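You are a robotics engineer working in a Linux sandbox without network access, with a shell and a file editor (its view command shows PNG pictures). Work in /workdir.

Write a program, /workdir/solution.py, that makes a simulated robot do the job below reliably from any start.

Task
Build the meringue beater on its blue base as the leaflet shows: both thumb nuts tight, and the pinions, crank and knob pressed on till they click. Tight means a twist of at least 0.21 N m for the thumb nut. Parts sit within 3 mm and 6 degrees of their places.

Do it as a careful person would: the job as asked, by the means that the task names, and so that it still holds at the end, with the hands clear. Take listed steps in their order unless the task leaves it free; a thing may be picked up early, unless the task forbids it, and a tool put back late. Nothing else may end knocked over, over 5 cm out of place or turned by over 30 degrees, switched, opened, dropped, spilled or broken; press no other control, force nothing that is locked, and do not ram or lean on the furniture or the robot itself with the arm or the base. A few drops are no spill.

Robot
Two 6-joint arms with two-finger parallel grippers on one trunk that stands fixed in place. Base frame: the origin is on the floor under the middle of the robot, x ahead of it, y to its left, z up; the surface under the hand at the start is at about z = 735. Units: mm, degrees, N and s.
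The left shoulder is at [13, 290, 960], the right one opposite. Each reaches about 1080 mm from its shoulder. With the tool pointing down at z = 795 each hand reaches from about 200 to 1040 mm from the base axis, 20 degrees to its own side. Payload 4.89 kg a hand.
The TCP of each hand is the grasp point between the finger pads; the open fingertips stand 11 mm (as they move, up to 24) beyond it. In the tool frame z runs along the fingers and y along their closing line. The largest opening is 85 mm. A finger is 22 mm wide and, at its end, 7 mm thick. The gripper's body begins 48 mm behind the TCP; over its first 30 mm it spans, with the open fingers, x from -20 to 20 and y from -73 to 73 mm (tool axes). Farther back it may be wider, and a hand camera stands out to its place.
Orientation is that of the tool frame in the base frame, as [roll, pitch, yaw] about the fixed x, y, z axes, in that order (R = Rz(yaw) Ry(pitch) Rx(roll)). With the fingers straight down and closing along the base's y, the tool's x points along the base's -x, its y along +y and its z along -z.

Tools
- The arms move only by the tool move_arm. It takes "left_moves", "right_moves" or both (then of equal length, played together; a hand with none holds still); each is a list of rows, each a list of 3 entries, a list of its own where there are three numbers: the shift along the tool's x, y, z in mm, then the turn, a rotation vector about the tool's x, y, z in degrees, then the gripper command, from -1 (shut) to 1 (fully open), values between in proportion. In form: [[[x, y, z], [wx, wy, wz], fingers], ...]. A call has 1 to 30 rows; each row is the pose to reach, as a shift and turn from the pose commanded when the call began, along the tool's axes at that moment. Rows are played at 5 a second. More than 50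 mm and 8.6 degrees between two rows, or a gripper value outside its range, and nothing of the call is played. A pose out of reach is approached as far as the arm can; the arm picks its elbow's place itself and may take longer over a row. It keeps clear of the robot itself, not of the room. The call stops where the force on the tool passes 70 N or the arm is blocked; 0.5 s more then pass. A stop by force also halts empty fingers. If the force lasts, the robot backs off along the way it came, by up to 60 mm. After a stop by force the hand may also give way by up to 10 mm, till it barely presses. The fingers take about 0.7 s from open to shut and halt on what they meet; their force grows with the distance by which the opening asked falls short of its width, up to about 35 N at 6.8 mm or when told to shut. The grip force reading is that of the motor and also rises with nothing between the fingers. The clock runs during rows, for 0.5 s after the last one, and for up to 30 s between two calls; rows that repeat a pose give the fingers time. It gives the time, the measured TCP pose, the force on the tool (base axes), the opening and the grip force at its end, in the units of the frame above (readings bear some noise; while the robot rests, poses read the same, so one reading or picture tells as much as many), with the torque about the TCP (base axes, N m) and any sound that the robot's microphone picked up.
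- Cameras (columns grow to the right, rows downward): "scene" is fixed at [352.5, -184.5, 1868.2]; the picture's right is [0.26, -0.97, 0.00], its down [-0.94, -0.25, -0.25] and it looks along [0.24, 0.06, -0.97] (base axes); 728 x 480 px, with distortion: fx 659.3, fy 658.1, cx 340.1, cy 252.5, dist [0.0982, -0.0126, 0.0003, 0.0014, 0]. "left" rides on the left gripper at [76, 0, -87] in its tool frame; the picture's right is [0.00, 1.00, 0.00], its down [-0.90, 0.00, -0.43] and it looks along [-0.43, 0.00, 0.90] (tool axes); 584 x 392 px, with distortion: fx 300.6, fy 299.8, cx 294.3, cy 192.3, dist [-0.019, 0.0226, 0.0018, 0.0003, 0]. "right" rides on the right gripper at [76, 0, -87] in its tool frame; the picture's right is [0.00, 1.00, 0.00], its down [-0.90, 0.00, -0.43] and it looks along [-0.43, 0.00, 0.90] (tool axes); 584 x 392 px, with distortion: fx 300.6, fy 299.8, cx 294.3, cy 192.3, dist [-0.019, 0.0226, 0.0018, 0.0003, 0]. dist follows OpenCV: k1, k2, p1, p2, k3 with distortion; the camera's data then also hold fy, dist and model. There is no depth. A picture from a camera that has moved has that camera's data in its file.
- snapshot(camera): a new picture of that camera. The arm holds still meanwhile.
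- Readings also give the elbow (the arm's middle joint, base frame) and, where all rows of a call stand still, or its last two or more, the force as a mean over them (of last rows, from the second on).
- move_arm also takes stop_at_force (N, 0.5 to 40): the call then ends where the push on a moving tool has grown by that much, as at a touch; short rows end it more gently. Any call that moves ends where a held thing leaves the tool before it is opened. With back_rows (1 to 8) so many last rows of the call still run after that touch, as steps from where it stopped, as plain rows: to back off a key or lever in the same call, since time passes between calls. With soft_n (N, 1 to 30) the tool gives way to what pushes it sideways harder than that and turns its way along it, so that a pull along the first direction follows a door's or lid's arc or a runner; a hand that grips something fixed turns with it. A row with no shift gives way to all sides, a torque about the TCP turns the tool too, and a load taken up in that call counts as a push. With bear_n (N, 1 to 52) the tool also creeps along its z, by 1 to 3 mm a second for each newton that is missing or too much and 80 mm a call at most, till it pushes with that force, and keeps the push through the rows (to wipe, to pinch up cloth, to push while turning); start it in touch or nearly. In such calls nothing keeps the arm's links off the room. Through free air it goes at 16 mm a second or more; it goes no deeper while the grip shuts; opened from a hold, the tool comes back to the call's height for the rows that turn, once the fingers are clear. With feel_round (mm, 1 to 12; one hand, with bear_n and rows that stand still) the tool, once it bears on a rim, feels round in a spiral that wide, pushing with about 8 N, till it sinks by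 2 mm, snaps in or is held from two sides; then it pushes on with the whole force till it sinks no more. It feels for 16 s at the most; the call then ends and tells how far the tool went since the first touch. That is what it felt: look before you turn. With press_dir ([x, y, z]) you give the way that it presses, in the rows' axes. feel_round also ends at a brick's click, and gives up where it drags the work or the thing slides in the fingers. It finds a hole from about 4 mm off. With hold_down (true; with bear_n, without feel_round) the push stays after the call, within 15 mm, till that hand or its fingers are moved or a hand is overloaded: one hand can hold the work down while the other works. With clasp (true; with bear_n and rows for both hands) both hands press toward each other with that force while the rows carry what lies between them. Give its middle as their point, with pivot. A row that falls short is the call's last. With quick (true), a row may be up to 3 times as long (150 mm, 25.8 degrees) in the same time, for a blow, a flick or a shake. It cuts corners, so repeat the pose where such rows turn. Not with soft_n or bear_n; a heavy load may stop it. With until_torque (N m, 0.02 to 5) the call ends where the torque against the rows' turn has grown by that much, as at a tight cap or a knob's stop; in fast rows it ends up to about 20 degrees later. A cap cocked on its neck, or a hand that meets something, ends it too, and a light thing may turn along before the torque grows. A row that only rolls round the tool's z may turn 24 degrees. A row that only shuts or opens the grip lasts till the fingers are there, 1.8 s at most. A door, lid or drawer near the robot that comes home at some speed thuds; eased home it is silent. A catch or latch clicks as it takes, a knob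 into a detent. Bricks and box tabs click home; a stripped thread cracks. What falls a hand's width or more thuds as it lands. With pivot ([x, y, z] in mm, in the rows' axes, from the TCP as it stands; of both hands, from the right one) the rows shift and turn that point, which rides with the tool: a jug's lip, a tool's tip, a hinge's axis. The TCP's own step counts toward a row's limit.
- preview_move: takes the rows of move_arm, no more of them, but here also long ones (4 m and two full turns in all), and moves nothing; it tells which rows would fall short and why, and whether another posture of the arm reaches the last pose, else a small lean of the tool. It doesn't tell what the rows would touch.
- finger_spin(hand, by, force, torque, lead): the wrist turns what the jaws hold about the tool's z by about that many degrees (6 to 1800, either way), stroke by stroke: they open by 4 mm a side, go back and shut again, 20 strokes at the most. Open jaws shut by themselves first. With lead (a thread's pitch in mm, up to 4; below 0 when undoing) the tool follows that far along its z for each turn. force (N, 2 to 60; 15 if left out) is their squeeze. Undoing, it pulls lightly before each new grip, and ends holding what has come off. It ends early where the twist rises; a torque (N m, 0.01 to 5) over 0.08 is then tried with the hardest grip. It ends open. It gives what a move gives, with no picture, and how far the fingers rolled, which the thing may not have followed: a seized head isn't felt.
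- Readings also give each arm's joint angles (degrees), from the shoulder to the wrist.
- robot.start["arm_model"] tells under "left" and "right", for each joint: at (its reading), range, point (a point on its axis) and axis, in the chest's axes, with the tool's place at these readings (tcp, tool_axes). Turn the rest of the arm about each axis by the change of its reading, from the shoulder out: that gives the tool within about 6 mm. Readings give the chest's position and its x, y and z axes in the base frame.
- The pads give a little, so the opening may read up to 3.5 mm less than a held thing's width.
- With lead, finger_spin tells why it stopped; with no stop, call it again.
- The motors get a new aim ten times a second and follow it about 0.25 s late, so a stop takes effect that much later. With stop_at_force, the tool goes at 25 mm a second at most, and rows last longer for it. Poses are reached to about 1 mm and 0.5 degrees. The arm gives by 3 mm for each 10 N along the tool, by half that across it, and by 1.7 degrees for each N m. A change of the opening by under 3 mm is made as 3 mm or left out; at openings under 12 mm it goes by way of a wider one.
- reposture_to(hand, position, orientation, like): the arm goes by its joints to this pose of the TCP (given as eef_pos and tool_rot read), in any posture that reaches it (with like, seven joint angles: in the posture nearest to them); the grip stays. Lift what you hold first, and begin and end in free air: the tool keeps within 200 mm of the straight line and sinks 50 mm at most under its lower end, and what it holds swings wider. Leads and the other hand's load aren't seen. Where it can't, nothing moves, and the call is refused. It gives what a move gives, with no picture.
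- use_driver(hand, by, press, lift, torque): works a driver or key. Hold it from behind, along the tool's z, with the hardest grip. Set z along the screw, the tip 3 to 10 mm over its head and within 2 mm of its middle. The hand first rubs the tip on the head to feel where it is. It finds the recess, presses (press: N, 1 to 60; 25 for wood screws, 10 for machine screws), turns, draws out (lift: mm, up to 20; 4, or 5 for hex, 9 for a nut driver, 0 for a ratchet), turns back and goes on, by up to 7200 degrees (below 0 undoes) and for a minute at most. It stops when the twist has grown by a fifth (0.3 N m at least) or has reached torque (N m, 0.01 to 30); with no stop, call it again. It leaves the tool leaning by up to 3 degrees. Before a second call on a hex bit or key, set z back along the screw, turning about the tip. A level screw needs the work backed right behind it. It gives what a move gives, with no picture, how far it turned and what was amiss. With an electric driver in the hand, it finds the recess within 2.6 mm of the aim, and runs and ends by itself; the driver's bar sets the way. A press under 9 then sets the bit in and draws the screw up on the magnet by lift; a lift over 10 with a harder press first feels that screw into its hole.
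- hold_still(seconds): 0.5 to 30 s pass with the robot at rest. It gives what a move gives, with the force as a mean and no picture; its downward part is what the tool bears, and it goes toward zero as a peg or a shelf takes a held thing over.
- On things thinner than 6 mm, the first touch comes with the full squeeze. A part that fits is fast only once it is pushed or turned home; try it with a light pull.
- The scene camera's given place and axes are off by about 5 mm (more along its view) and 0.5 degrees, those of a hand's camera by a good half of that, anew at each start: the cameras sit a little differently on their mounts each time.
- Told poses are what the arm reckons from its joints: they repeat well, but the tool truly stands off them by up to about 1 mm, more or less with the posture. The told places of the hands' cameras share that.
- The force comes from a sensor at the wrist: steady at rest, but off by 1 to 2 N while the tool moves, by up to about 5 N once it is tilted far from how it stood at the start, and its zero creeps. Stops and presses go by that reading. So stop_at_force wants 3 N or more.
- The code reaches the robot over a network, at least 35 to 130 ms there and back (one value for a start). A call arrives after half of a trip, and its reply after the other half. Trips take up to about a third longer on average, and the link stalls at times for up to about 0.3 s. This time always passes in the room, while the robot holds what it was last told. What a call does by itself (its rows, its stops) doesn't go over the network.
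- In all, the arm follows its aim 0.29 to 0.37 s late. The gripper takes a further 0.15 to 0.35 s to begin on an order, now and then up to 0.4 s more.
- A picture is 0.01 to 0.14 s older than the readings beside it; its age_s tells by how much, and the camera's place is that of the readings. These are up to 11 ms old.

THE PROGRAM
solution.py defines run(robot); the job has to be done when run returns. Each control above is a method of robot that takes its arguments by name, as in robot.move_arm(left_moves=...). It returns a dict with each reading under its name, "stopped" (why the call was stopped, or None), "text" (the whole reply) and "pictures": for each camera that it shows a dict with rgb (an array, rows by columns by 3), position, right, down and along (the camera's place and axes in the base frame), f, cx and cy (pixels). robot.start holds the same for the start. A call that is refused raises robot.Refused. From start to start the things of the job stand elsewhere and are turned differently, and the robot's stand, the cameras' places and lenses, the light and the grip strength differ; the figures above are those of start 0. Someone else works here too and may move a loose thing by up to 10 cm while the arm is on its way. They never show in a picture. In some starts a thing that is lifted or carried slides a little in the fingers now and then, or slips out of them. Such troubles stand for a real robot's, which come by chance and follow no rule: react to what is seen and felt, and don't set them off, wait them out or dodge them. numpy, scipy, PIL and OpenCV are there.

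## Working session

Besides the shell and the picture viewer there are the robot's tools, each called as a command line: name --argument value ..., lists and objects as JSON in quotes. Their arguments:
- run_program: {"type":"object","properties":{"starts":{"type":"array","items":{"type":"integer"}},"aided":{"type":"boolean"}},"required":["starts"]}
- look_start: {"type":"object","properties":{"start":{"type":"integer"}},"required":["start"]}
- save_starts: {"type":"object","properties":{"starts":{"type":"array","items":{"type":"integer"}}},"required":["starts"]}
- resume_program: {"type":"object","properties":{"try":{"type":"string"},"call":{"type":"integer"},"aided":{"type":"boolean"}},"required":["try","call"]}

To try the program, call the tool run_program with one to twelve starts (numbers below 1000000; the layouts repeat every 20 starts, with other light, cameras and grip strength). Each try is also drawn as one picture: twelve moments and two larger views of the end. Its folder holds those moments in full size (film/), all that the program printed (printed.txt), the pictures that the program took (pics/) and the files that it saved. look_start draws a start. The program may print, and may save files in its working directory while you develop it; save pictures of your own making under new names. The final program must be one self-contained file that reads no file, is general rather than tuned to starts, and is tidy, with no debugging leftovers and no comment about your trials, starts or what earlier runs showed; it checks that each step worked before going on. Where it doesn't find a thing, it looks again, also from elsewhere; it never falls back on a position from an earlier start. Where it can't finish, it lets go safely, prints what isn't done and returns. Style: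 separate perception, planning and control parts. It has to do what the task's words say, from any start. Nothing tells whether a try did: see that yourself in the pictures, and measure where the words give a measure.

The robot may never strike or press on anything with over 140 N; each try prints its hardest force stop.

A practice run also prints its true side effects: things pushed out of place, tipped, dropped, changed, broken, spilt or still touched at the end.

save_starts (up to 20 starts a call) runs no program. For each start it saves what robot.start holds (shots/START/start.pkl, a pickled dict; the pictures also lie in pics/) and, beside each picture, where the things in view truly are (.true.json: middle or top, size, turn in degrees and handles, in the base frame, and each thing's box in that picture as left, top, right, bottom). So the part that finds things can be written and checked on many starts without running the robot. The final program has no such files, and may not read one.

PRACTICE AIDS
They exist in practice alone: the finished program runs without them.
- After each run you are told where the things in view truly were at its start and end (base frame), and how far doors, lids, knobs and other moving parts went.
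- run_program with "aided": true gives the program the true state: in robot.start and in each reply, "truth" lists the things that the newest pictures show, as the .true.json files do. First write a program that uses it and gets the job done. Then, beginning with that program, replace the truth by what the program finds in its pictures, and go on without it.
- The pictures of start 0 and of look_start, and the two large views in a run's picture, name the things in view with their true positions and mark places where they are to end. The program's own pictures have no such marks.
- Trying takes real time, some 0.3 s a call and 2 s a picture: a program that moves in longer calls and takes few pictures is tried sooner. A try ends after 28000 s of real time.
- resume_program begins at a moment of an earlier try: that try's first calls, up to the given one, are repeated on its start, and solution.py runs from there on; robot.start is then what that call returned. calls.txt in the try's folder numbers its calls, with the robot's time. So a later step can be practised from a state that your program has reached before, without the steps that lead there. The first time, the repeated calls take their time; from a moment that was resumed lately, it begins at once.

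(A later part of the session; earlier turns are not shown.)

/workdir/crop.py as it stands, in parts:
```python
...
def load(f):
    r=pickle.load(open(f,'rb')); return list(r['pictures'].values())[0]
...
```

```bash
cd /workdir && cat src/30_vision.py; cat dv.py build.py devlib.py t1.py
```

```text
# ----------------------------------------------------------------------------
# Perception, part 1: fitting the edges of a known shape to pictures
# ----------------------------------------------------------------------------

NOMINAL_MOUNT = shift(76, 0, -87) @ turn(-19.97, -20.0, 88.41)
RAY_STEPS = np.r_[np.arange(0.9, 10, 0.9), np.arange(10, 50, 2.5), np.arange(50, 230, 5)]


class Picture:
    """A picture from a hand's camera, with the camera's true pose."""

    def __init__(self, data, camera, fingers=None):
        self.data, self.camera, self.fingers = data, camera, fingers
        rgb = data['rgb'].astype(np.float32)
        self.height, self.width = rgb.shape[:2]
        self.image = cv2.GaussianBlur(rgb, (0, 0), 0.7) * np.float32(110 / max(np.median(rgb[:220]), 20))

    @property
    def eye(self):
        return self.camera[:3, 3]

    def project(self, points):
        local = (points - self.eye) @ self.camera[:3, :3]
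        depth = np.maximum(local[..., 2], 1.0)
        x, y = np.clip(local[..., 0] / depth, -2, 2), np.clip(local[..., 1] / depth, -2, 2)
        k1, k2, p1, p2, k3 = self.data['dist']
        r = x * x + y * y
        scale = 1 + r * (k1 + r * (k2 + r * k3))
        return np.stack([self.data['cx'] + self.data['f'] * (x * scale + 2 * p1 * x * y + p2 * (r + 2 * x * x)),
                         self.data['cy'] + self.data['fy'] * (y * scale + p1 * (r + 2 * y * y) + 2 * p2 * x * y)], -1)

    def contains(self, pixels, margin=3):
        return ((pixels >= margin) & (pixels <= (self.width - 1 - margin, self.height - 1 - margin))).all(-1)

    def sample(self, layer, pixels, how=cv2.INTER_LINEAR):
        pixels = np.asarray(pixels, np.float32)
        return cv2.remap(layer, pixels[..., 0], pixels[..., 1], how, borderMode=cv2.BORDER_REPLICATE)

    def visible(self, points, bodies, graze=0.3):
        """Which points lie in the picture and behind neither the fingers nor the given bodies."""
        seen = self.contains(self.project(points))
        sight = unit(self.eye - points)
        for body in [self.fingers] + list(bodies):
            if body is None or body.kind is JAR:
                continue
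            low, high = body.kind.shape.bounds
            offset = body.middle - points
            along = np.maximum((offset * sight).sum(1), 0)
            near = seen & (norm(offset - sight * along[:, None]) < norm(high - low) / 2)
            if near.any():
                steps = RAY_STEPS
                if body is self.fingers:
                    steps = np.maximum(norm(self.eye - points[near])[:, None] - np.arange(40, 175, 2.0), 0.9)
                rays = points[near, None] + sight[near, None] * steps[..., None]
                depth = body.distance(rays.reshape(-1, 3), 1.0).reshape(near.sum(), -1).min(1)
                seen[near] = depth > (0.4 if body is self.fingers else -graze)
        return seen

    @cached_property
    def ridges(self):
        """Thin bright lines, as on the jar."""
        bright = self.image[..., 1:].mean(2)
        return bright - cv2.morphologyEx(bright, cv2.MORPH_OPEN, np.ones((7, 7), np.uint8))

    @cached_property
    def directions(self):
        """At each pixel, the doubled direction of an edge there, as a vector of length below one."""
        gx, gy = (cv2.Sobel(self.image, cv2.CV_32F, *order) / 8 for order in ((1, 0), (0, 1)))
        xx, yy, xy = (cv2.GaussianBlur((a * b).sum(2), (0, 0), 0.7) for a, b in ((gx, gx), (gy, gy), (gx, gy)))
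        return np.dstack([xx - yy, 2 * xy]) / (xx + yy + 30)[..., None]

    def normals(self, points, tangents):
        pixels = self.project(points)
        along = unit(self.project(points + 0.1 * tangents) - pixels)
        return pixels, along[:, ::-1] * (1, -1)

    def find_edges(self, pixels, normals, reach, ridge=False):
        """How far along each normal the best edge lies, and a weight for it."""
        offsets = np.arange(-reach - 1, reach + 1.01, 0.25)
        line = pixels[:, None] + normals[:, None] * offsets[:, None]
        side = normals[:, None, ::-1] * (0.7, -0.7)
        layer = self.ridges if ridge else self.image
        profile = sum(self.sample(layer, line + k * side, cv2.INTER_CUBIC) for k in (-1, 0, 1)) / 3
        strength = profile[:, 2:-2] if ridge else norm(profile[:, 4:] - profile[:, :-4])
        offsets = offsets[3:-3]
        before, here, after = strength[:, :-2], strength[:, 1:-1], strength[:, 2:]
        merit = np.where((here >= before) & (here > after), np.minimum(here, 25 + here / 4), 0)
        merit = merit * np.exp(-(offsets / reach) ** 2)
        rows, best = np.arange(len(pixels)), merit.argmax(1)
        a, b, c = before[rows, best], here[rows, best], after[rows, best]
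        offset = offsets[best] + 0.125 * (a - c) / np.minimum(a - 2 * b + c, -1e-6)
        return np.clip(offset, -reach, reach), (merit[rows, best] > 4) * np.minimum(b / 20, 1)


def outline_in(picture, kind, T, others=(), limit=600):
    """Those edge points of a thing at T that the picture shows, and their directions, in its own frame."""
    points, tangents = kind.shape.edges(apply(inverse(T), picture.eye))
    keep = np.unique(np.linspace(0, len(points) - 1, min(len(points), limit)).astype(int))
    points, tangents = points[keep], tangents[keep]
    seen = picture.visible(apply(T, points), [Body(kind, T)] + list(others))
    return points[seen], tangents[seen]


def edge_rows(picture, points, tangents, centre, reach, ridge=False):
    """Least-squares rows: how a shift and a turn about `centre` would move points onto their edges."""
    pixels, normals = picture.normals(points, tangents)
    offset, weight = picture.find_edges(pixels, normals, reach, ridge)
    slope = np.stack([((picture.project(points + 0.05 * axis) - pixels) * normals).sum(1) / 0.05
                      for axis in np.eye(3)], 1)
    return np.c_[slope, np.radians(np.cross(points - centre, slope))], offset, weight


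def robust_step(rows, offset, weight, reach, stiffness, pull):
    """The step that best meets the edges, outliers aside, against a prior that pulls back."""
    step = np.zeros(6)
    for width in (reach, reach / 2, reach / 3):
        w = weight / (1 + ((offset - rows @ step) / width) ** 2) ** 2 / 0.7 ** 2
        step = np.linalg.solve(rows.T @ (rows * w[:, None]) + stiffness, rows.T @ (w * offset) + stiffness @ pull)
    return step


def fit(bodies, pictures, freedom, others=(), reaches=(4, 3, 2, 1.5, 1.5), axes=np.eye(3), centre=None):
    """The motion that best lays the bodies, as one rigid group, on the pictures' edges.

    freedom: how far they may be off, as three shifts and three turns along `axes`."""
    frame = np.kron(np.eye(2), axes)
    stiffness = frame @ np.diag(1 / np.maximum(freedom, 1e-3) ** 2) @ frame.T
    centre = bodies[0].middle if centre is None else centre
    motion, outlines = pose(), []
    for index, reach in enumerate(reaches):
        if index % 2 == 0:
            moved = [Body(b.kind, motion @ b.pose) for b in bodies]
            outlines = [(picture, body, *outline_in(picture, body.kind, now.pose,
                                                    [b for b in moved if b is not now] + list(others)))
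                        for picture in pictures for body, now in zip(bodies, moved)]
        here = apply(motion, centre)
        found = [edge_rows(picture, apply(motion @ body.pose, points), tangents @ (motion @ body.pose)[:3, :3].T,
                           here, reach, body.kind is JAR)
                 for picture, body, points, tangents in outlines if len(points)]
        if not found:
            break
        pull = -np.r_[here - centre, rotation_vector(motion)]
        step = robust_step(*(np.concatenate(column) for column in zip(*found)), reach, stiffness, pull)
        motion = shift(*step[:3]) @ about(here, turn(*step[3:])) @ motion
    return motion


def edge_scores(picture, kind, T, others=(), shifts=np.zeros((1, 3)), blur=0.0, limit=600):
    """How well the picture's edges bear out the thing at each shift from T, and from how many points."""
    points, tangents = outline_in(picture, kind, T, others, limit)
    if len(points) < 8:
        return np.zeros(len(shifts)), 0
    points = apply(T, points)
    pixels, normals = picture.normals(points, tangents @ T[:3, :3].T)
    slopes = np.stack([picture.project(points + axis) - pixels for axis in np.eye(3)])
    pixels = pixels + np.tensordot(shifts, slopes, 1)
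    layer = picture.ridges if kind is JAR else picture.directions
    values = picture.sample(cv2.GaussianBlur(layer, (0, 0), blur) if blur else layer, pixels)
    if kind is JAR:
        return (values / (values + 10)).mean(1), len(points)
    nx, ny = normals.T
    return (values[..., 0] * (nx * nx - ny * ny) + values[..., 1] * 2 * nx * ny).mean(1), len(points)


def support(kind, T, pictures, others=()):
    """How well the pictures bear out the thing at T: about 0 where it is not, up to 1."""
    found = [edge_scores(picture, kind, T, others) for picture in pictures]
    return sum(score[0] * count for score, count in found) / (sum(count for _, count in found) + 10)


def search(kind, T, pictures, others, radius, turns=(0,), step=1.5, keep=1):
    """The best poses among level shifts and turns of T, by the pictures' edges."""
    grid = np.arange(-int(radius / step), int(radius / step) + 1) * step
    shifts = np.array([(x, y, 0) for x in grid for y in grid if np.hypot(x, y) <= radius + 1e-6])
    results = []
    for angle in turns:
        turned = about(apply(T, kind.shape.middle), turn(z=angle)) @ T
        found = [edge_scores(picture, kind, turned, others, shifts, 0.8, 260) for picture in pictures]
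        scores = sum(score * count for score, count in found) / (sum(count for _, count in found) + 10)
        results.append((scores.max(), shift(*shifts[scores.argmax()]) @ turned))
    return [T for _, T in sorted(results, key=lambda result: -result[0])[:keep]]


def pad_edges():
    """Points and directions of the edges of the fully open finger pads, in the tool frame."""
    segments = [((11, 43.96, -24), (11, 43.96, 6)), ((11, 49.04, -24), (11, 49.04, 0)),
                ((-11, 42.56, -22), (-11, 42.56, 5)), ((-6, 42.56, 10.93), (6, 42.56, 10.93)),
                ((11, 44.6, 7.28), (11, 48.4, 7.28)), ((11, 44.6, -26.59), (11, 48.4, -26.59))]
    points, tangents = [], []
    for segment, count in zip(segments, (16, 14, 16, 10, 8, 8)):
        for side in (1, -1):
            a, b = np.array(segment) * (1, side, 1)
            points.append(np.linspace(a, b, count))
            tangents.append(np.tile(unit(b - a), (count, 1)))
    return np.vstack(points), np.vstack(tangents)


def find_mount(shots):
    """The camera's true pose on its hand, from how the open finger pads show in its pictures."""
    data = dict(shots[0], rgb=np.mean([shot['rgb'] for shot in shots], axis=0))
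    picture = Picture(data, NOMINAL_MOUNT)
    points, tangents = pad_edges()
    stiffness = np.diag(1 / np.array([4, 4, 4, 0.3, 0.3, 0.3]) ** 2)
    best = (-1.0, NOMINAL_MOUNT)
    for depth in (0, -5, 5, -10, 10):
        picture.camera = NOMINAL_MOUNT @ shift(z=depth)
        for reach in (14, 10, 6, 4, 2, 1.5, 1.5, 1.5):
            rows, offset, weight = edge_rows(picture, points, tangents, picture.eye, reach)
            pull = np.r_[picture.eye - NOMINAL_MOUNT[:3, 3], rotation_vector(picture.camera @ inverse(NOMINAL_MOUNT))]
            step = robust_step(rows, offset, 4 * weight, reach, stiffness, pull)
            picture.camera = shift(*-step[:3]) @ about(picture.eye, turn(*-step[3:])) @ picture.camera
        best = max(best, (float((weight * (np.abs(offset) < 0.4)).mean()), picture.camera), key=lambda b: b[0])
    return best[1]
"""dev: load the sources + drawing helpers"""
import os; os.environ.setdefault('OMP_NUM_THREADS','1'); os.environ.setdefault('OPENBLAS_NUM_THREADS','1')
import pickle, glob, time, json, build
open('/workdir/tmp/src_all.py','w').write(build.source())
exec(compile(open('/workdir/tmp/src_all.py').read(),'/workdir/tmp/src_all.py','exec'))
np.set_printoptions(precision=2,suppress=True,linewidth=170)
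def tool_of(s,h): return pose(s[h+'_eef_pos'],Rotation.from_euler('xyz',s[h+'_tool_rot'],degrees=True).as_matrix())
def load_views(files):
    R=[pickle.load(open(f,'rb')) for f in files]; out=[]; M={}
    for h in ('left','right'):
        sh=[r['pictures'][h] for r in R if h in r['pictures'] and r['state'][h+'_width']>84]
        if sh: M[h]=find_mount(sh)
    for f,r in zip(files,R):
        h,p=list(r['pictures'].items())[0]; T=tool_of(r['state'],h)
        v=Picture(p,T@M[h],Body(fingers_kind(round(r['state'][h+'_width'])),T@FINGER_FRAME)); v.name=f.split('/')[-1][:-4]; v.truth=r.get('truth'); v.hand=h; out.append(v)
    return out
def show(v,bodies,half=None,size=400,c=None,gain=1.2,others=(),label=''):
    if half is None:
        s=-size/v.height; M=np.array([[s,0,-s*v.width],[0,s,size]]); dims=(int(-s*v.width),size)
    else:
        c=bodies[0].middle if c is None else np.array(c,float); u=v.project(c); d=(c-v.eye)@v.camera[:3,2]
        s=-size/(2*half*v.data['f']/d); M=np.array([[s,0,size/2-s*u[0]],[0,s,size/2-s*u[1]]]); dims=(size,size)
    im=np.clip(cv2.warpAffine(v.data['rgb'][:,:,::-1],M,dims,flags=cv2.INTER_CUBIC)*gain,0,255).astype(np.uint8)
    for b in bodies:
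        P,_=outline_in(v,b.kind,b.pose,[o for o in list(bodies)+list(others) if o is not b],2000)
        for q in v.project(apply(b.pose,P))*s+M[:,2]: cv2.circle(im,tuple(np.round(q*8).astype(int)),6,(0,255,0),-1,cv2.LINE_AA,3)
    cv2.putText(im,getattr(v,'name','')+' '+label,(3,14),0,0.45,(0,255,255),1)
    return im
def grid(ims,n,out='/workdir/tmp/a.png'):
    ims=list(ims)
    while len(ims)%n: ims.append(np.zeros_like(ims[0]))
    cv2.imwrite(out,np.vstack([np.hstack(ims[i:i+n]) for i in range(0,len(ims),n)]))
import glob, sys, re
def source(final=False, upto='99'):
    parts=[open(f).read().rstrip('\n') for f in sorted(glob.glob('/workdir/src/*.py')) if f.split('/')[-1][:2]<=upto]
    text='\n\n\n'.join(parts)+'\n'
    if final:
        text=re.sub(r'\n*# ?BEGINDEV.*?# ?ENDDEV\n','\n',text,flags=re.S)
        text=''.join(l for l in text.splitlines(True) if not l.rstrip().endswith('#DEV'))
    return text
if __name__=='__main__':
    text=source('--final' in sys.argv)
    extra=[a for a in sys.argv[1:] if a.endswith('.py')]
    for f in extra: text+='\n\n'+open(f).read()
    open('/workdir/solution.py','w').write(text); compile(text,'solution.py','exec'); print(len(text.splitlines()),'lines')
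import numpy as np, cv2, pickle
from scipy.spatial.transform import Rotation as Rot
def rpy(r): return Rot.from_euler('xyz', r, degrees=True).as_matrix()
def rv(v): return Rot.from_rotvec(np.asarray(v,float), degrees=True).as_matrix()
def tov(R): return Rot.from_matrix(R).as_rotvec(degrees=True)
DOWN=np.diag([-1.,1,-1])
def down(yaw=0,tilt=0): return rv([0,0,yaw])@rv([0,-tilt,0])@DOWN
CAM=np.array([76.,0,-87])
def project(p,X):
    X=np.atleast_2d(X)-p['position']; z=X@p['along']; x=X@p['right']/z; y=X@p['down']/z
    k1,k2,p1,p2,k3=p['dist']; r=x*x+y*y; k=1+k1*r+k2*r*r
    return np.c_[p['cx']+p['f']*(x*k+2*p1*x*y+p2*(r+2*x*x)),p['cy']+p['fy']*(y*k+p1*(r+2*y*y)+2*p2*x*y)]
class Bot:
    def __init__(s, robot):
        s.r=robot; s.last=robot.start; s.cmd={}; s.g={}
        for h in ('left','right'):
            s.cmd[h]=s.meas(h); s.g[h]=1.0
        s.n=0
    def meas(s,h): return np.array(s.last[h+'_eef_pos'],float), rpy(s.last[h+'_tool_rot'])
    def go(s,h,p=None,R=None,g=None,step=45,astep=8,hold=0,**kw):
        p0,R0=s.cmd[h]
        p=p0 if p is None else np.array(p,float); R=R0 if R is None else R
        g=s.g[h] if g is None else g
        w=tov(R0.T@R); n=int(max(1,np.ceil(np.linalg.norm(p-p0)/step),np.ceil(np.linalg.norm(w)/astep)))
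        poses=[(p0+(p-p0)*k/n,R0@rv(w*k/n)) for k in range(1,n+1)]+[(p,R)]*hold
        while poses:
            part,poses=poses[:30],poses[30:]
            a,A=s.cmd[h]
            rows=[[list(A.T@(q-a)),list(tov(A.T@Q)),g] for q,Q in part]
            s.last=s.r.move_arm(**{h+'_moves':rows},**kw); s.g[h]=g
            m=s.meas(h)
            if s.last['stopped']:
                s.cmd[h]=m; print('STOP',s.last['stopped']); break
            s.cmd[h]=part[-1]
            if np.linalg.norm(m[0]-part[-1][0])>4 and np.linalg.norm(s.last[h+'_ft_force'])<5 and not poses:
                print('SHORT',np.round(part[-1][0]),m[0],[l for l in s.last['text'].split('\n') if ':' not in l or l.split(':')[0] not in s.last][:3]); s.cmd[h]=m
        return s.last
    def snap(s,c,name=None):
        r=s.r.snapshot(camera=c); r['state']={k:v for k,v in s.last.items() if k not in('pictures','truth')}
        if name: pickle.dump(r,open(name+'.pkl','wb'))
        return r
    def look(s,h,target,dist,R,name=None,up=0):
        al=R@rv([0,up,0])@np.array([-0.43,0,0.9028])
        s.go(h,np.array(target)-al*dist-R@CAM,R,hold=2)
        return s.snap(h,name)
from dv import *
t=time.time(); vs={v.name:v for v in load_views(sorted(glob.glob('runs/003_start0/*.pkl')))}; print('load',time.time()-t)
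ims=[]
for kind,xy,names,half in [(NUT,(521,-8),'nut_top nut_0',20),(PINION,(565,-131),'pinion_top pinion_-10',18),(GEAR,(525,-447),'gear_top gear_0',36),(CRANK,(410,-201),'crank_top crank_0',42),(KNOB,(816,394),'knob_top knob_a',28),(JAR,(477,150),'jar_top jar_side',80),(SEAL,(720,150),'seal_top whisk_side',70),(BLOCK,(537,-225),'bridge_0 pinion_top',40)]:
    P=[vs[n] for n in names.split()]; t=time.time(); res=[]
    for rest in kind.rests:
        turns=np.arange(0,rest.period,min(10,rest.period/8)) if rest.period else (0,)
        for T in search(kind,shift(xy[0]+3,xy[1]-4,735)@rest.pose,P,[],9,turns,keep=2):
            T=fit([Body(kind,T)],P,np.array([5,5,1,.2,.2,10]))@T; res.append((support(kind,T,P),T))
    res.sort(key=lambda r:-r[0]); T=res[0][1]
    print(kind.name,Body(kind,T).middle,round(heading(T),1),np.array([r[0] for r in res]),round(time.time()-t,2))
    ims.append(show(P[1],[Body(kind,T)],half,330))
grid(ims,4)
```

View /workdir/start0/pics/000_scene.png

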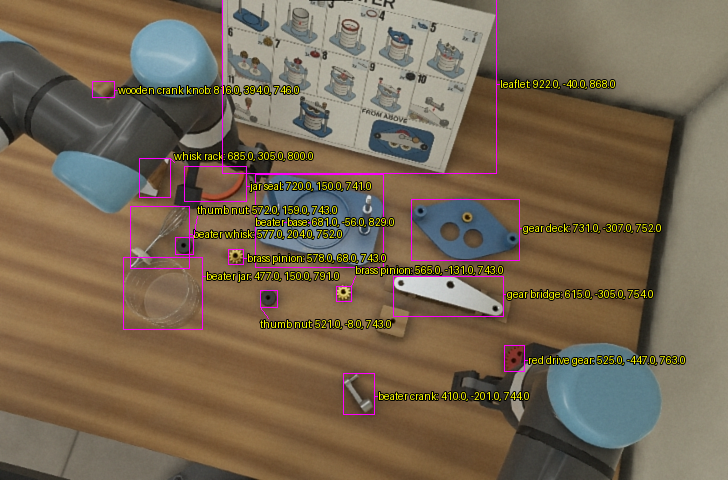

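```bash
cd /workdir && ls tmp pics shots/0 shots/0/pics runs/004_start0 && cat shots/0/pics/*scene*.true.json | head -c 3500; cat solution.py
```

```text
pics:

runs/004_start0:
calls.txt
film
film.png
left0.pkl
left1.pkl
pics
printed.txt
right0.pkl
right1.pkl
scene.pkl
solution.py

shots/0:
pics
start.pkl

shots/0/pics:
000_left.json
000_left.png
000_left.true.json
000_right.json
000_right.png
000_right.true.json
000_scene.json
000_scene.png
000_scene.true.json

tmp:
a.png
b.png
l0.png
l1.png
l2.png
l3.png
l4.png
l5.png
l6.png
l7.png
l8.png
m0.png
m1.pkl
m1.png
m2.png
m3.png
mounts.pkl
src_all.py
{"time_s": 0.0, "things": [{"name": "beater base", "centre": [681.0, -56.0, 829.0], "size": [212.0, 132.0, 188.0], "yaw": -89.0, "tilt": 0, "foot_top_z": [735.0, 923.0], "box": [255, 174, 383, 267]}, {"name": "beater jar", "centre": [477.0, 150.0, 791.0], "size": [100.0, 100.0, 112.0], "yaw": 88.0, "tilt": 0, "foot_top_z": [735.0, 847.0], "box": [123, 257, 202, 329]}, {"name": "jar seal", "centre": [720.0, 150.0, 741.0], "size": [107.0, 107.0, 12.0], "yaw": -96.0, "tilt": 0, "foot_top_z": [735.0, 747.0], "box": [184, 166, 246, 201]}, {"name": "gear deck", "centre": [731.0, -307.0, 752.0], "size": [190.0, 114.0, 34.0], "yaw": -93.0, "tilt": 0, "foot_top_z": [735.0, 769.0], "box": [411, 199, 519, 260]}, {"name": "beater whisk", "centre": [577.0, 204.0, 752.0], "size": [40.0, 40.0, 140.0], "yaw": -123.0, "tilt": 87, "foot_top_z": [724.0, 780.0], "box": [130, 206, 189, 268]}, {"name": "beater whisk", "centre": [784.0, 182.0, 805.0], "size": [40.0, 40.0, 140.0], "yaw": -165.0, "tilt": 0, "foot_top_z": [735.0, 875.0]}, {"name": "red drive gear", "centre": [525.0, -447.0, 763.0], "size": [54.0, 54.0, 56.0], "yaw": 151.0, "tilt": 0, "foot_top_z": [735.0, 791.0], "box": [504, 345, 524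, 371]}, {"name": "gear bridge", "centre": [615.0, -305.0, 754.0], "size": [188.0, 48.0, 6.0], "yaw": -90.0, "tilt": 0, "foot_top_z": [751.0, 757.0], "box": [393, 276, 503, 316]}, {"name": "brass pinion", "centre": [578.0, 68.0, 743.0], "size": [21.0, 21.0, 16.0], "yaw": 165.0, "tilt": 0, "foot_top_z": [735.0, 751.0], "box": [228, 249, 243, 264]}, {"name": "brass pinion", "centre": [565.0, -131.0, 743.0], "size": [21.0, 21.0, 16.0], "yaw": 48.0, "tilt": 0, "foot_top_z": [735.0, 751.0], "box": [336, 286, 351, 301]}, {"name": "thumb nut", "centre": [572.0, 159.0, 743.0], "size": [28.0, 28.0, 16.0], "yaw": -10.0, "tilt": 0, "foot_top_z": [735.0, 751.0], "box": [175, 237, 193, 254]}, {"name": "thumb nut", "centre": [521.0, -8.0, 743.0], "size": [28.0, 28.0, 16.0], "yaw": 145.0, "tilt": 0, "foot_top_z": [735.0, 751.0], "box": [260, 290, 277, 307]}, {"name": "beater crank", "centre": [410.0, -201.0, 744.0], "size": [66.0, 20.0, 26.0], "yaw": 50.0, "tilt": 90, "foot_top_z": [733.0, 755.0], "box": [343, 373, 374, 414]}, {"name": "wooden crank knob", "centre": [816.0, 394.0, 746.0], "size": [25.0, 25.0, 36.0], "yaw": -92.0, "tilt": 82, "foot_top_z": [729.0, 763.0], "box": [92, 81, 114, 97]}, {"name": "whisk rack", "centre": [685.0, 305.0, 800.0], "size": [136.0, 76.0, 130.0], "yaw": -90.0, "tilt": 0, "foot_top_z": [735.0, 865.0], "box": [139, 158, 170, 197]}, {"name": "leaflet", "centre": [922.0, -40.0, 868.0], "size": [420.0, 193.0, 265.0], "yaw": -90.0, "tilt": 0, "foot_top_z": [735.0, 1000.0], "box": [222, -1, 496, 173]}]}import sys, os, time
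sys.path.insert(0,'/workdir')
from devlib import *
def run(robot):
    b=Bot(robot)
    b.go('left',[300,480,1100]); b.go('right',[300,-480,1100])
    first=abs(robot.start['pictures']['scene']['f']-554.2)<0.1
    for h,s in (('left',1),('right',-1)):
        b.go(h,[450,-50*s*0-100,1000])
        c=np.array([451,-150,745.])
        k=0
        for yaw,tl,d,up in [(0,0,300,12),(0,0,170,12),(60*s,0,170,12),(120*s,0,170,12),(60*s,0,250,0),(-60*s,0,170,12),(-130*s,0,170,12),(-60*s,30,200,0),(0,30,200,0),(0,-20,170,0)]:
            yaw0=-40 if h=='left' else 40
            b.go(h,None,down(yaw0+yaw*0.5+ (b.yaw*0.5 if k else yaw*0.5),0),hold=0); b.yaw=yaw
            b.look(h,c,d,down(yaw0+yaw,tl),f'{h}{k}',up=up); k+=1
        b.go(h,[420,0,1000],down(0))
        b.go(h,[380,s*250,900],down(0))
        for g in (1,0.5,0,-0.5,-0.8,-1):
            b.go(h,g=g,hold=5); b.snap(h,f'{h}_g{g}')
        if first and h=='right':
            for g in (-1,-0.5,0,0.5,1):
                b.go(h,[380,-400,800],g=g,hold=4)
                b.go(h,[380,-400,765],hold=1)
                r=b.go(h,[380,-400,735],step=1.5,stop_at_force=5)
                r=robot.hold_still(seconds=1); print(g,r[h+'_width'],r[h+'_eef_pos'],r[h+'_ft_force'])
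        b.go(h,[380,s*300,1000],g=1)
        b.go(h,[300,s*480,1100])
    if first:
        R=down(-90,65)
        b.go('left',[450,300,1100],down(-90))
        b.go('left',[450,130,1080],R,hold=2)
        for k,(yaw,g) in enumerate([(0,1),(0,-0.3),(0,-1),(90,1),(45,1)]):
            b.go('right',[450,-150,960],down(yaw),g=g,hold=5); b.snap('left',f'hand{k}')
```

```bash
cd /workdir && python3 -c "
import cv2,glob
for f in sorted(glob.glob('tmp/l*.png')): print(f,cv2.imread(f).shape)
"; ls runs runs/002* runs/003_start0
```

```text
tmp/l0.png (784, 1168, 3)
tmp/l1.png (784, 1168, 3)
tmp/l2.png (784, 1168, 3)
tmp/l3.png (784, 1168, 3)
tmp/l4.png (784, 1168, 3)
tmp/l5.png (784, 1168, 3)
tmp/l6.png (784, 1168, 3)
tmp/l7.png (784, 1168, 3)
tmp/l8.png (784, 1168, 3)
runs:
002_start0
003_start0
004_start0
004_start1
004_start10
004_start11
004_start2
004_start3
004_start4
004_start5
004_start6
004_start7
004_start8
004_start9
005_start23
005_start3
005_start43
005_start63

runs/002_start0:
all.pkl
calls.txt
film
film.png
l0.pkl
l1.pkl
l2.pkl
l3.pkl
l4.pkl
l5.pkl
l6.pkl
l7.pkl
l8.pkl
pics
printed.txt
solution.py

runs/003_start0:
base_side.pkl
base_top.pkl
bridge_-90.pkl
bridge_0.pkl
bridge_top.pkl
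calls.txt
crank_-40.pkl
crank_0.pkl
crank_140.pkl
crank_50.pkl
crank_top.pkl
deck_0.pkl
deck_top.pkl
film
film.png
gear_0.pkl
gear_60.pkl
gear_top.pkl
jar_side.pkl
jar_top.pkl
knob_a.pkl
knob_top.pkl
nut_0.pkl
nut_top.pkl
pics
pinion_-10.pkl
pinion_top.pkl
post_side.pkl
printed.txt
seal_top.pkl
solution.py
whisk_side.pkl
whisk_top.pkl
```

View /workdir/tmp/l0.png

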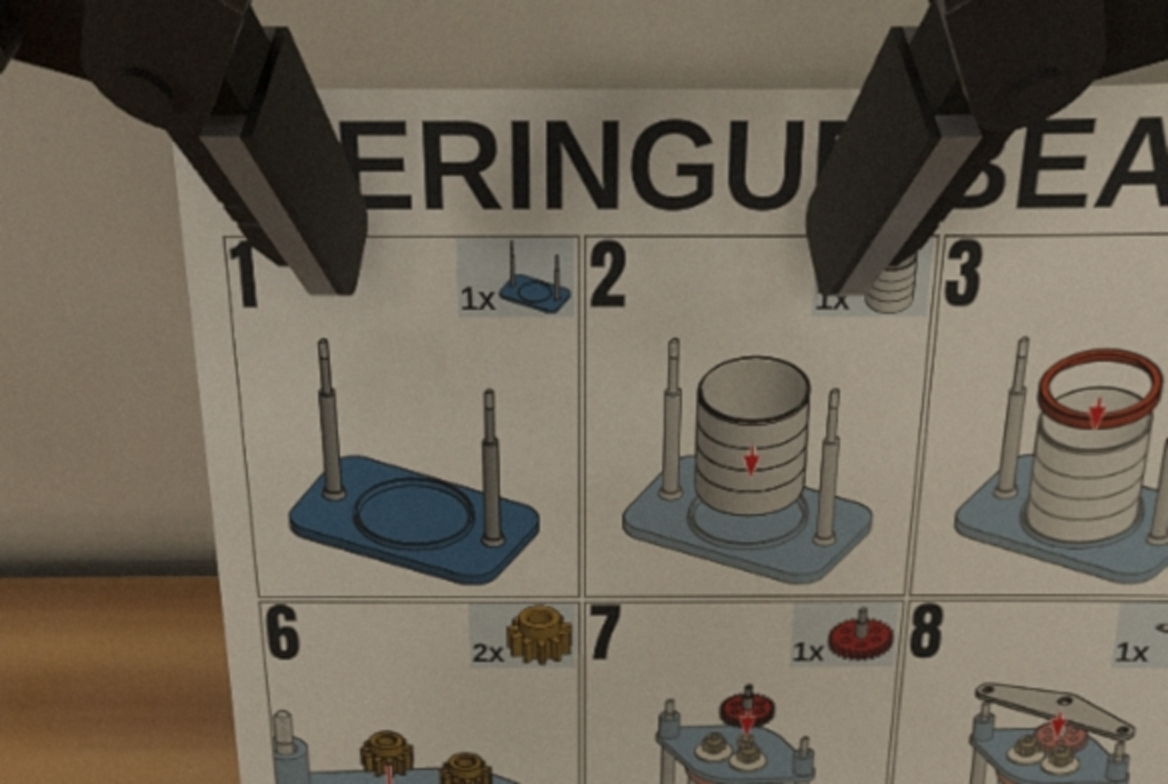

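```bash
cd /workdir && python3 -c "
import cv2,numpy as np
ims=[cv2.resize(cv2.imread(f'tmp/l{i}.png'),None,fx=.5,fy=.5,interpolation=cv2.INTER_AREA) for i in range(9)]
cv2.imwrite('tmp/a.png',np.clip(np.vstack([np.hstack(ims[i:i+3]) for i in (0,3,6)])*1.5,0,255).astype('uint8'))"
```

```text
(no output)
```

View /workdir/tmp/a.png

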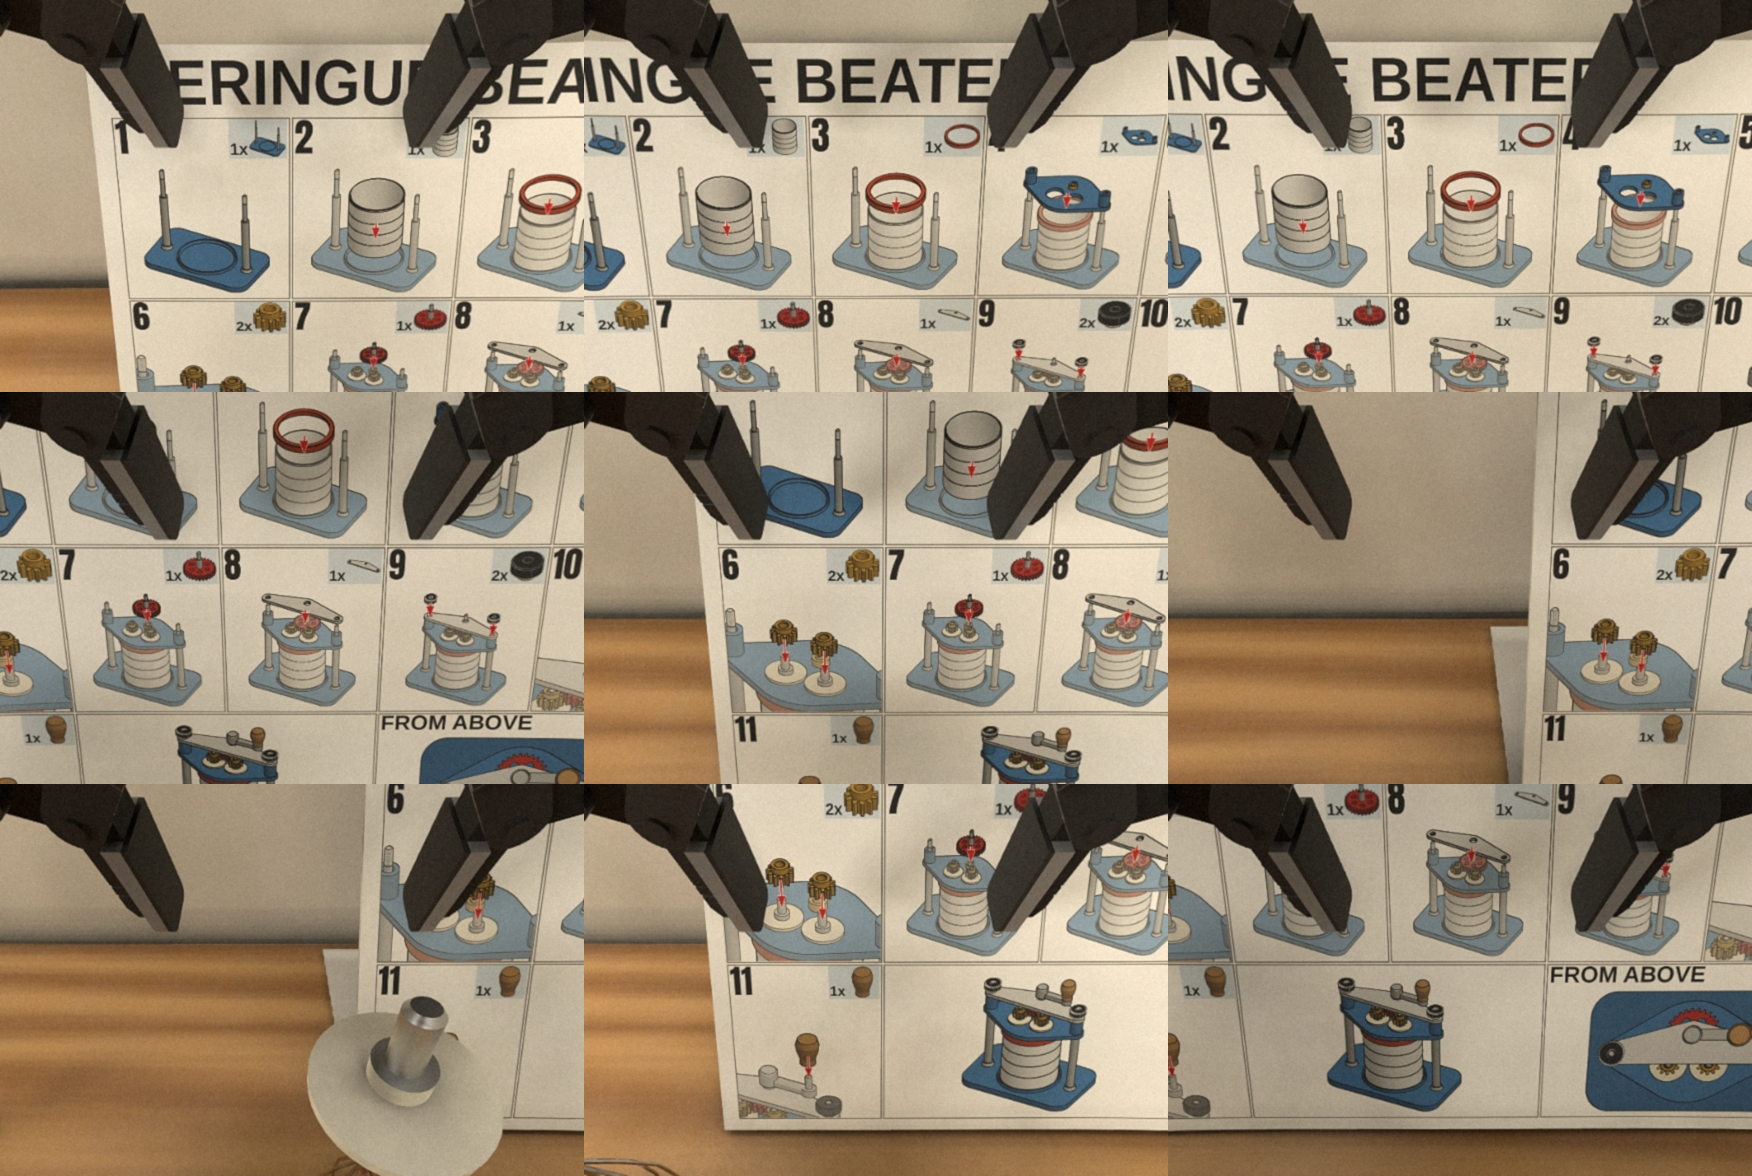

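```bash
cd /workdir && cat > lay.py <<'EOF'
import json,glob,sys
short={'beater base':'BASE','beater jar':'jar','jar seal':'seal','gear deck':'deck','beater whisk':'wh','red drive gear':'gear','gear bridge':'br','brass pinion':'pin','thumb nut':'nut','beater crank':'cr','wooden crank knob':'kn','whisk rack':'rack','leaflet':'leaf'}
def things(s):
    out=[]
    for c in ('scene','left','right'):
        for t in json.load(open(f'/workdir/shots/{s}/pics/000_{c}.true.json'))['things']:
            if not any(o['name']==t['name'] and o['centre']==t['centre'] for o in out): out.append(t)
    return out
if __name__=='__main__':
  for s in (map(int,sys.argv[1:]) if sys.argv[1:] else range(20)):
    print(s,' '.join(f"{short.get(t['name'],t['name'])}{int(t['centre'][0])},{int(t['centre'][1])}"+(f"@{int(t['yaw'])}" if short.get(t['name']) in('BASE','deck','br','rack') else '')+('L' if short.get(t['name'])=='wh' and t['tilt']>30 else '') for t in things(s)))
EOF
python3 lay.py
```

```text
0 BASE681,-56@-89 jar477,150 seal720,150 deck731,-307@-93 wh577,204L wh784,182 gear525,-447 br615,-305@-90 pin578,68 pin565,-131 nut572,159 nut521,-8 cr410,-201 kn816,394 rack685,305@-90 leaf922,-40
1 BASE760,-109@-90 jar588,114 seal673,345 deck845,-336@-87 wh901,261 wh721,367L gear556,-163 br731,-340@-90 pin655,-335 pin548,-66 nut872,-55 nut561,-284 cr487,-275 kn840,58 gear block637,-275 bridge rest725,-340
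2 BASE823,-26@-89 jar716,166 seal887,164 deck890,-285@-90 wh923,236 wh733,262 gear607,-424 br774,-271@-78 pin555,74 pin710,67 nut616,8 nut694,-82 cr594,-49 kn497,185 rack835,305@-90 gear block687,-225
3 BASE679,-57@-90 jar547,397 seal693,143 deck739,-307@-95 wh771,184 wh785,18 gear451,-176 br631,-290@-90 pin451,-100 pin498,190 nut555,-359 nut543,-20 cr453,-278 kn328,49 bridge rest625,-290 gear block537,-225
4 BASE700,-33@-91 jar513,371 seal679,190 deck737,-310@-85 wh490,217 wh695,372 gear447,-35 br615,-298@-84 pin461,-156 pin531,143 nut420,-211 nut462,-336 cr570,-51 kn568,23 bridge rest610,-299 gear block537,-225
5 BASE806,-86@-83 jar647,317 seal835,111 deck888,-359@-84 wh710,170 wh878,35L gear516,-167 br781,-340@-90 pin694,-72 pin607,-138 nut648,-388 nut580,-39 cr575,-287 kn670,92 rack835,255@-90 bridge rest775,-340
6 BASE768,-48@-144 jar700,138 seal840,151 deck840,-285@-90 wh697,286 wh708,385 gear519,-230 br731,-290@-90 pin583,-94 pin637,294 nut512,-93 nut529,17 cr571,-355 kn551,180 bridge rest725,-290 gear block637,-225
7 BASE762,-101@170 jar454,202 seal763,97 deck836,-299@-86 wh805,375 wh598,8 gear598,-400 br707,-349@-88 pin686,195 pin534,-252 nut551,-173 nut555,-121 cr603,-188 kn617,277 rack785,255@-90 gear block637,-275
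8 BASE820,-95@-92 jar546,107 seal873,111 deck890,-335@-90 wh877,112 wh769,57 gear613,-120 br778,-359@-87 pin741,127 pin928,-198 nut622,8 nut695,-353 cr550,-404 kn928,-47 bridge rest773,-359 gear block687,-275
9 BASE811,-37@-80 jar523,72 seal754,163 deck836,-302@85 wh681,56 wh607,338 gear641,-146 br715,-299@-89 pin649,38 pin593,-41 nut552,-199 nut493,-146 cr619,-359 kn450,207 rack785,305@-90 gear block637,-225
10 BASE654,-58@-91 jar575,158 seal745,157 deck738,-290@-86 wh763,336 wh817,218 gear429,-380 br623,-293@-90 pin771,18 pin551,-9 nut416,202 nut421,-203 cr502,-339 kn532,-145 rack685,305@-90 gear block537,-225
11 BASE878,-99@-87 jar635,-132 seal942,101 deck942,-329@-97 wh787,216L wh798,286 gear637,-1 br831,-340@-90 pin639,148 pin993,-144 nut763,92 nut690,87 cr724,-364 kn843,61 gear block737,-275 bridge rest825,-340
12 BASE682,-56@-87 jar468,53 seal744,152 deck738,-295@-94 wh464,276 wh667,191 gear401,-252 br615,-290@-93 pin788,-82 pin512,-83 nut559,54 nut380,-92 cr478,-317 kn484,402 rack685,305@-90 bridge rest609,-290
13 BASE844,-87@174 jar716,113 seal895,135 deck890,-285@-90 wh612,213 wh881,88L gear746,-486 br770,-297@-82 pin909,44 pin639,-89 nut663,-28 nut652,-301 cr533,-125 kn714,340 bridge rest765,-297 gear block687,-225
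14 BASE577,-109@162 jar631,69 seal784,74 deck791,-269@-95 wh751,28L wh528,154 gear674,-501 br681,-331@-93 pin786,-36 pin472,-341 nut516,-235 nut520,61 cr538,-350 kn706,377 rack735,255@-90 gear block587,-275
15 BASE769,-29@-94 jar649,158 seal783,156 deck839,-299@-90 wh766,136 wh644,351 gear650,-96 br734,-278@-90 pin709,268 pin437,118 nut662,-283 nut515,157 cr604,-383 kn660,-28 bridge rest728,-278 gear block637,-225
16 BASE775,-82@-90 jar462,-72 seal744,105 deck847,-301@-87 wh755,370 wh803,72 gear628,-182 br727,-366@-84 pin606,1 pin566,-64 nut596,-385 nut885,-31 cr492,-310 kn599,172 gear block637,-275 bridge rest722,-366
17 BASE755,-39@-88 jar464,4 seal799,146 deck791,-262@-87 wh537,238 wh803,167 gear465,-282 br672,-309@-83 pin599,17 pin456,113 nut630,74 nut550,-134 cr677,-495 kn630,316 gear block587,-225 bridge rest667,-310
18 BASE850,-40@-100 jar710,199 seal846,160 deck880,-294@-91 wh604,161 wh691,325 gear584,-9 br781,-290@-90 pin691,-113 pin586,-325 nut576,-180 nut570,-265 cr798,-490 kn656,54 gear block687,-225 rack835,305@-90
19 BASE690,-53@-95 jar451,226 seal699,144 deck778,-392@-110 wh590,197 wh461,69 gear443,-375 br627,-308@-79 pin565,93 pin539,-114 nut391,-108 nut486,-64 cr443,-266 kn544,26 bridge rest622,-309 gear block537,-225
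```

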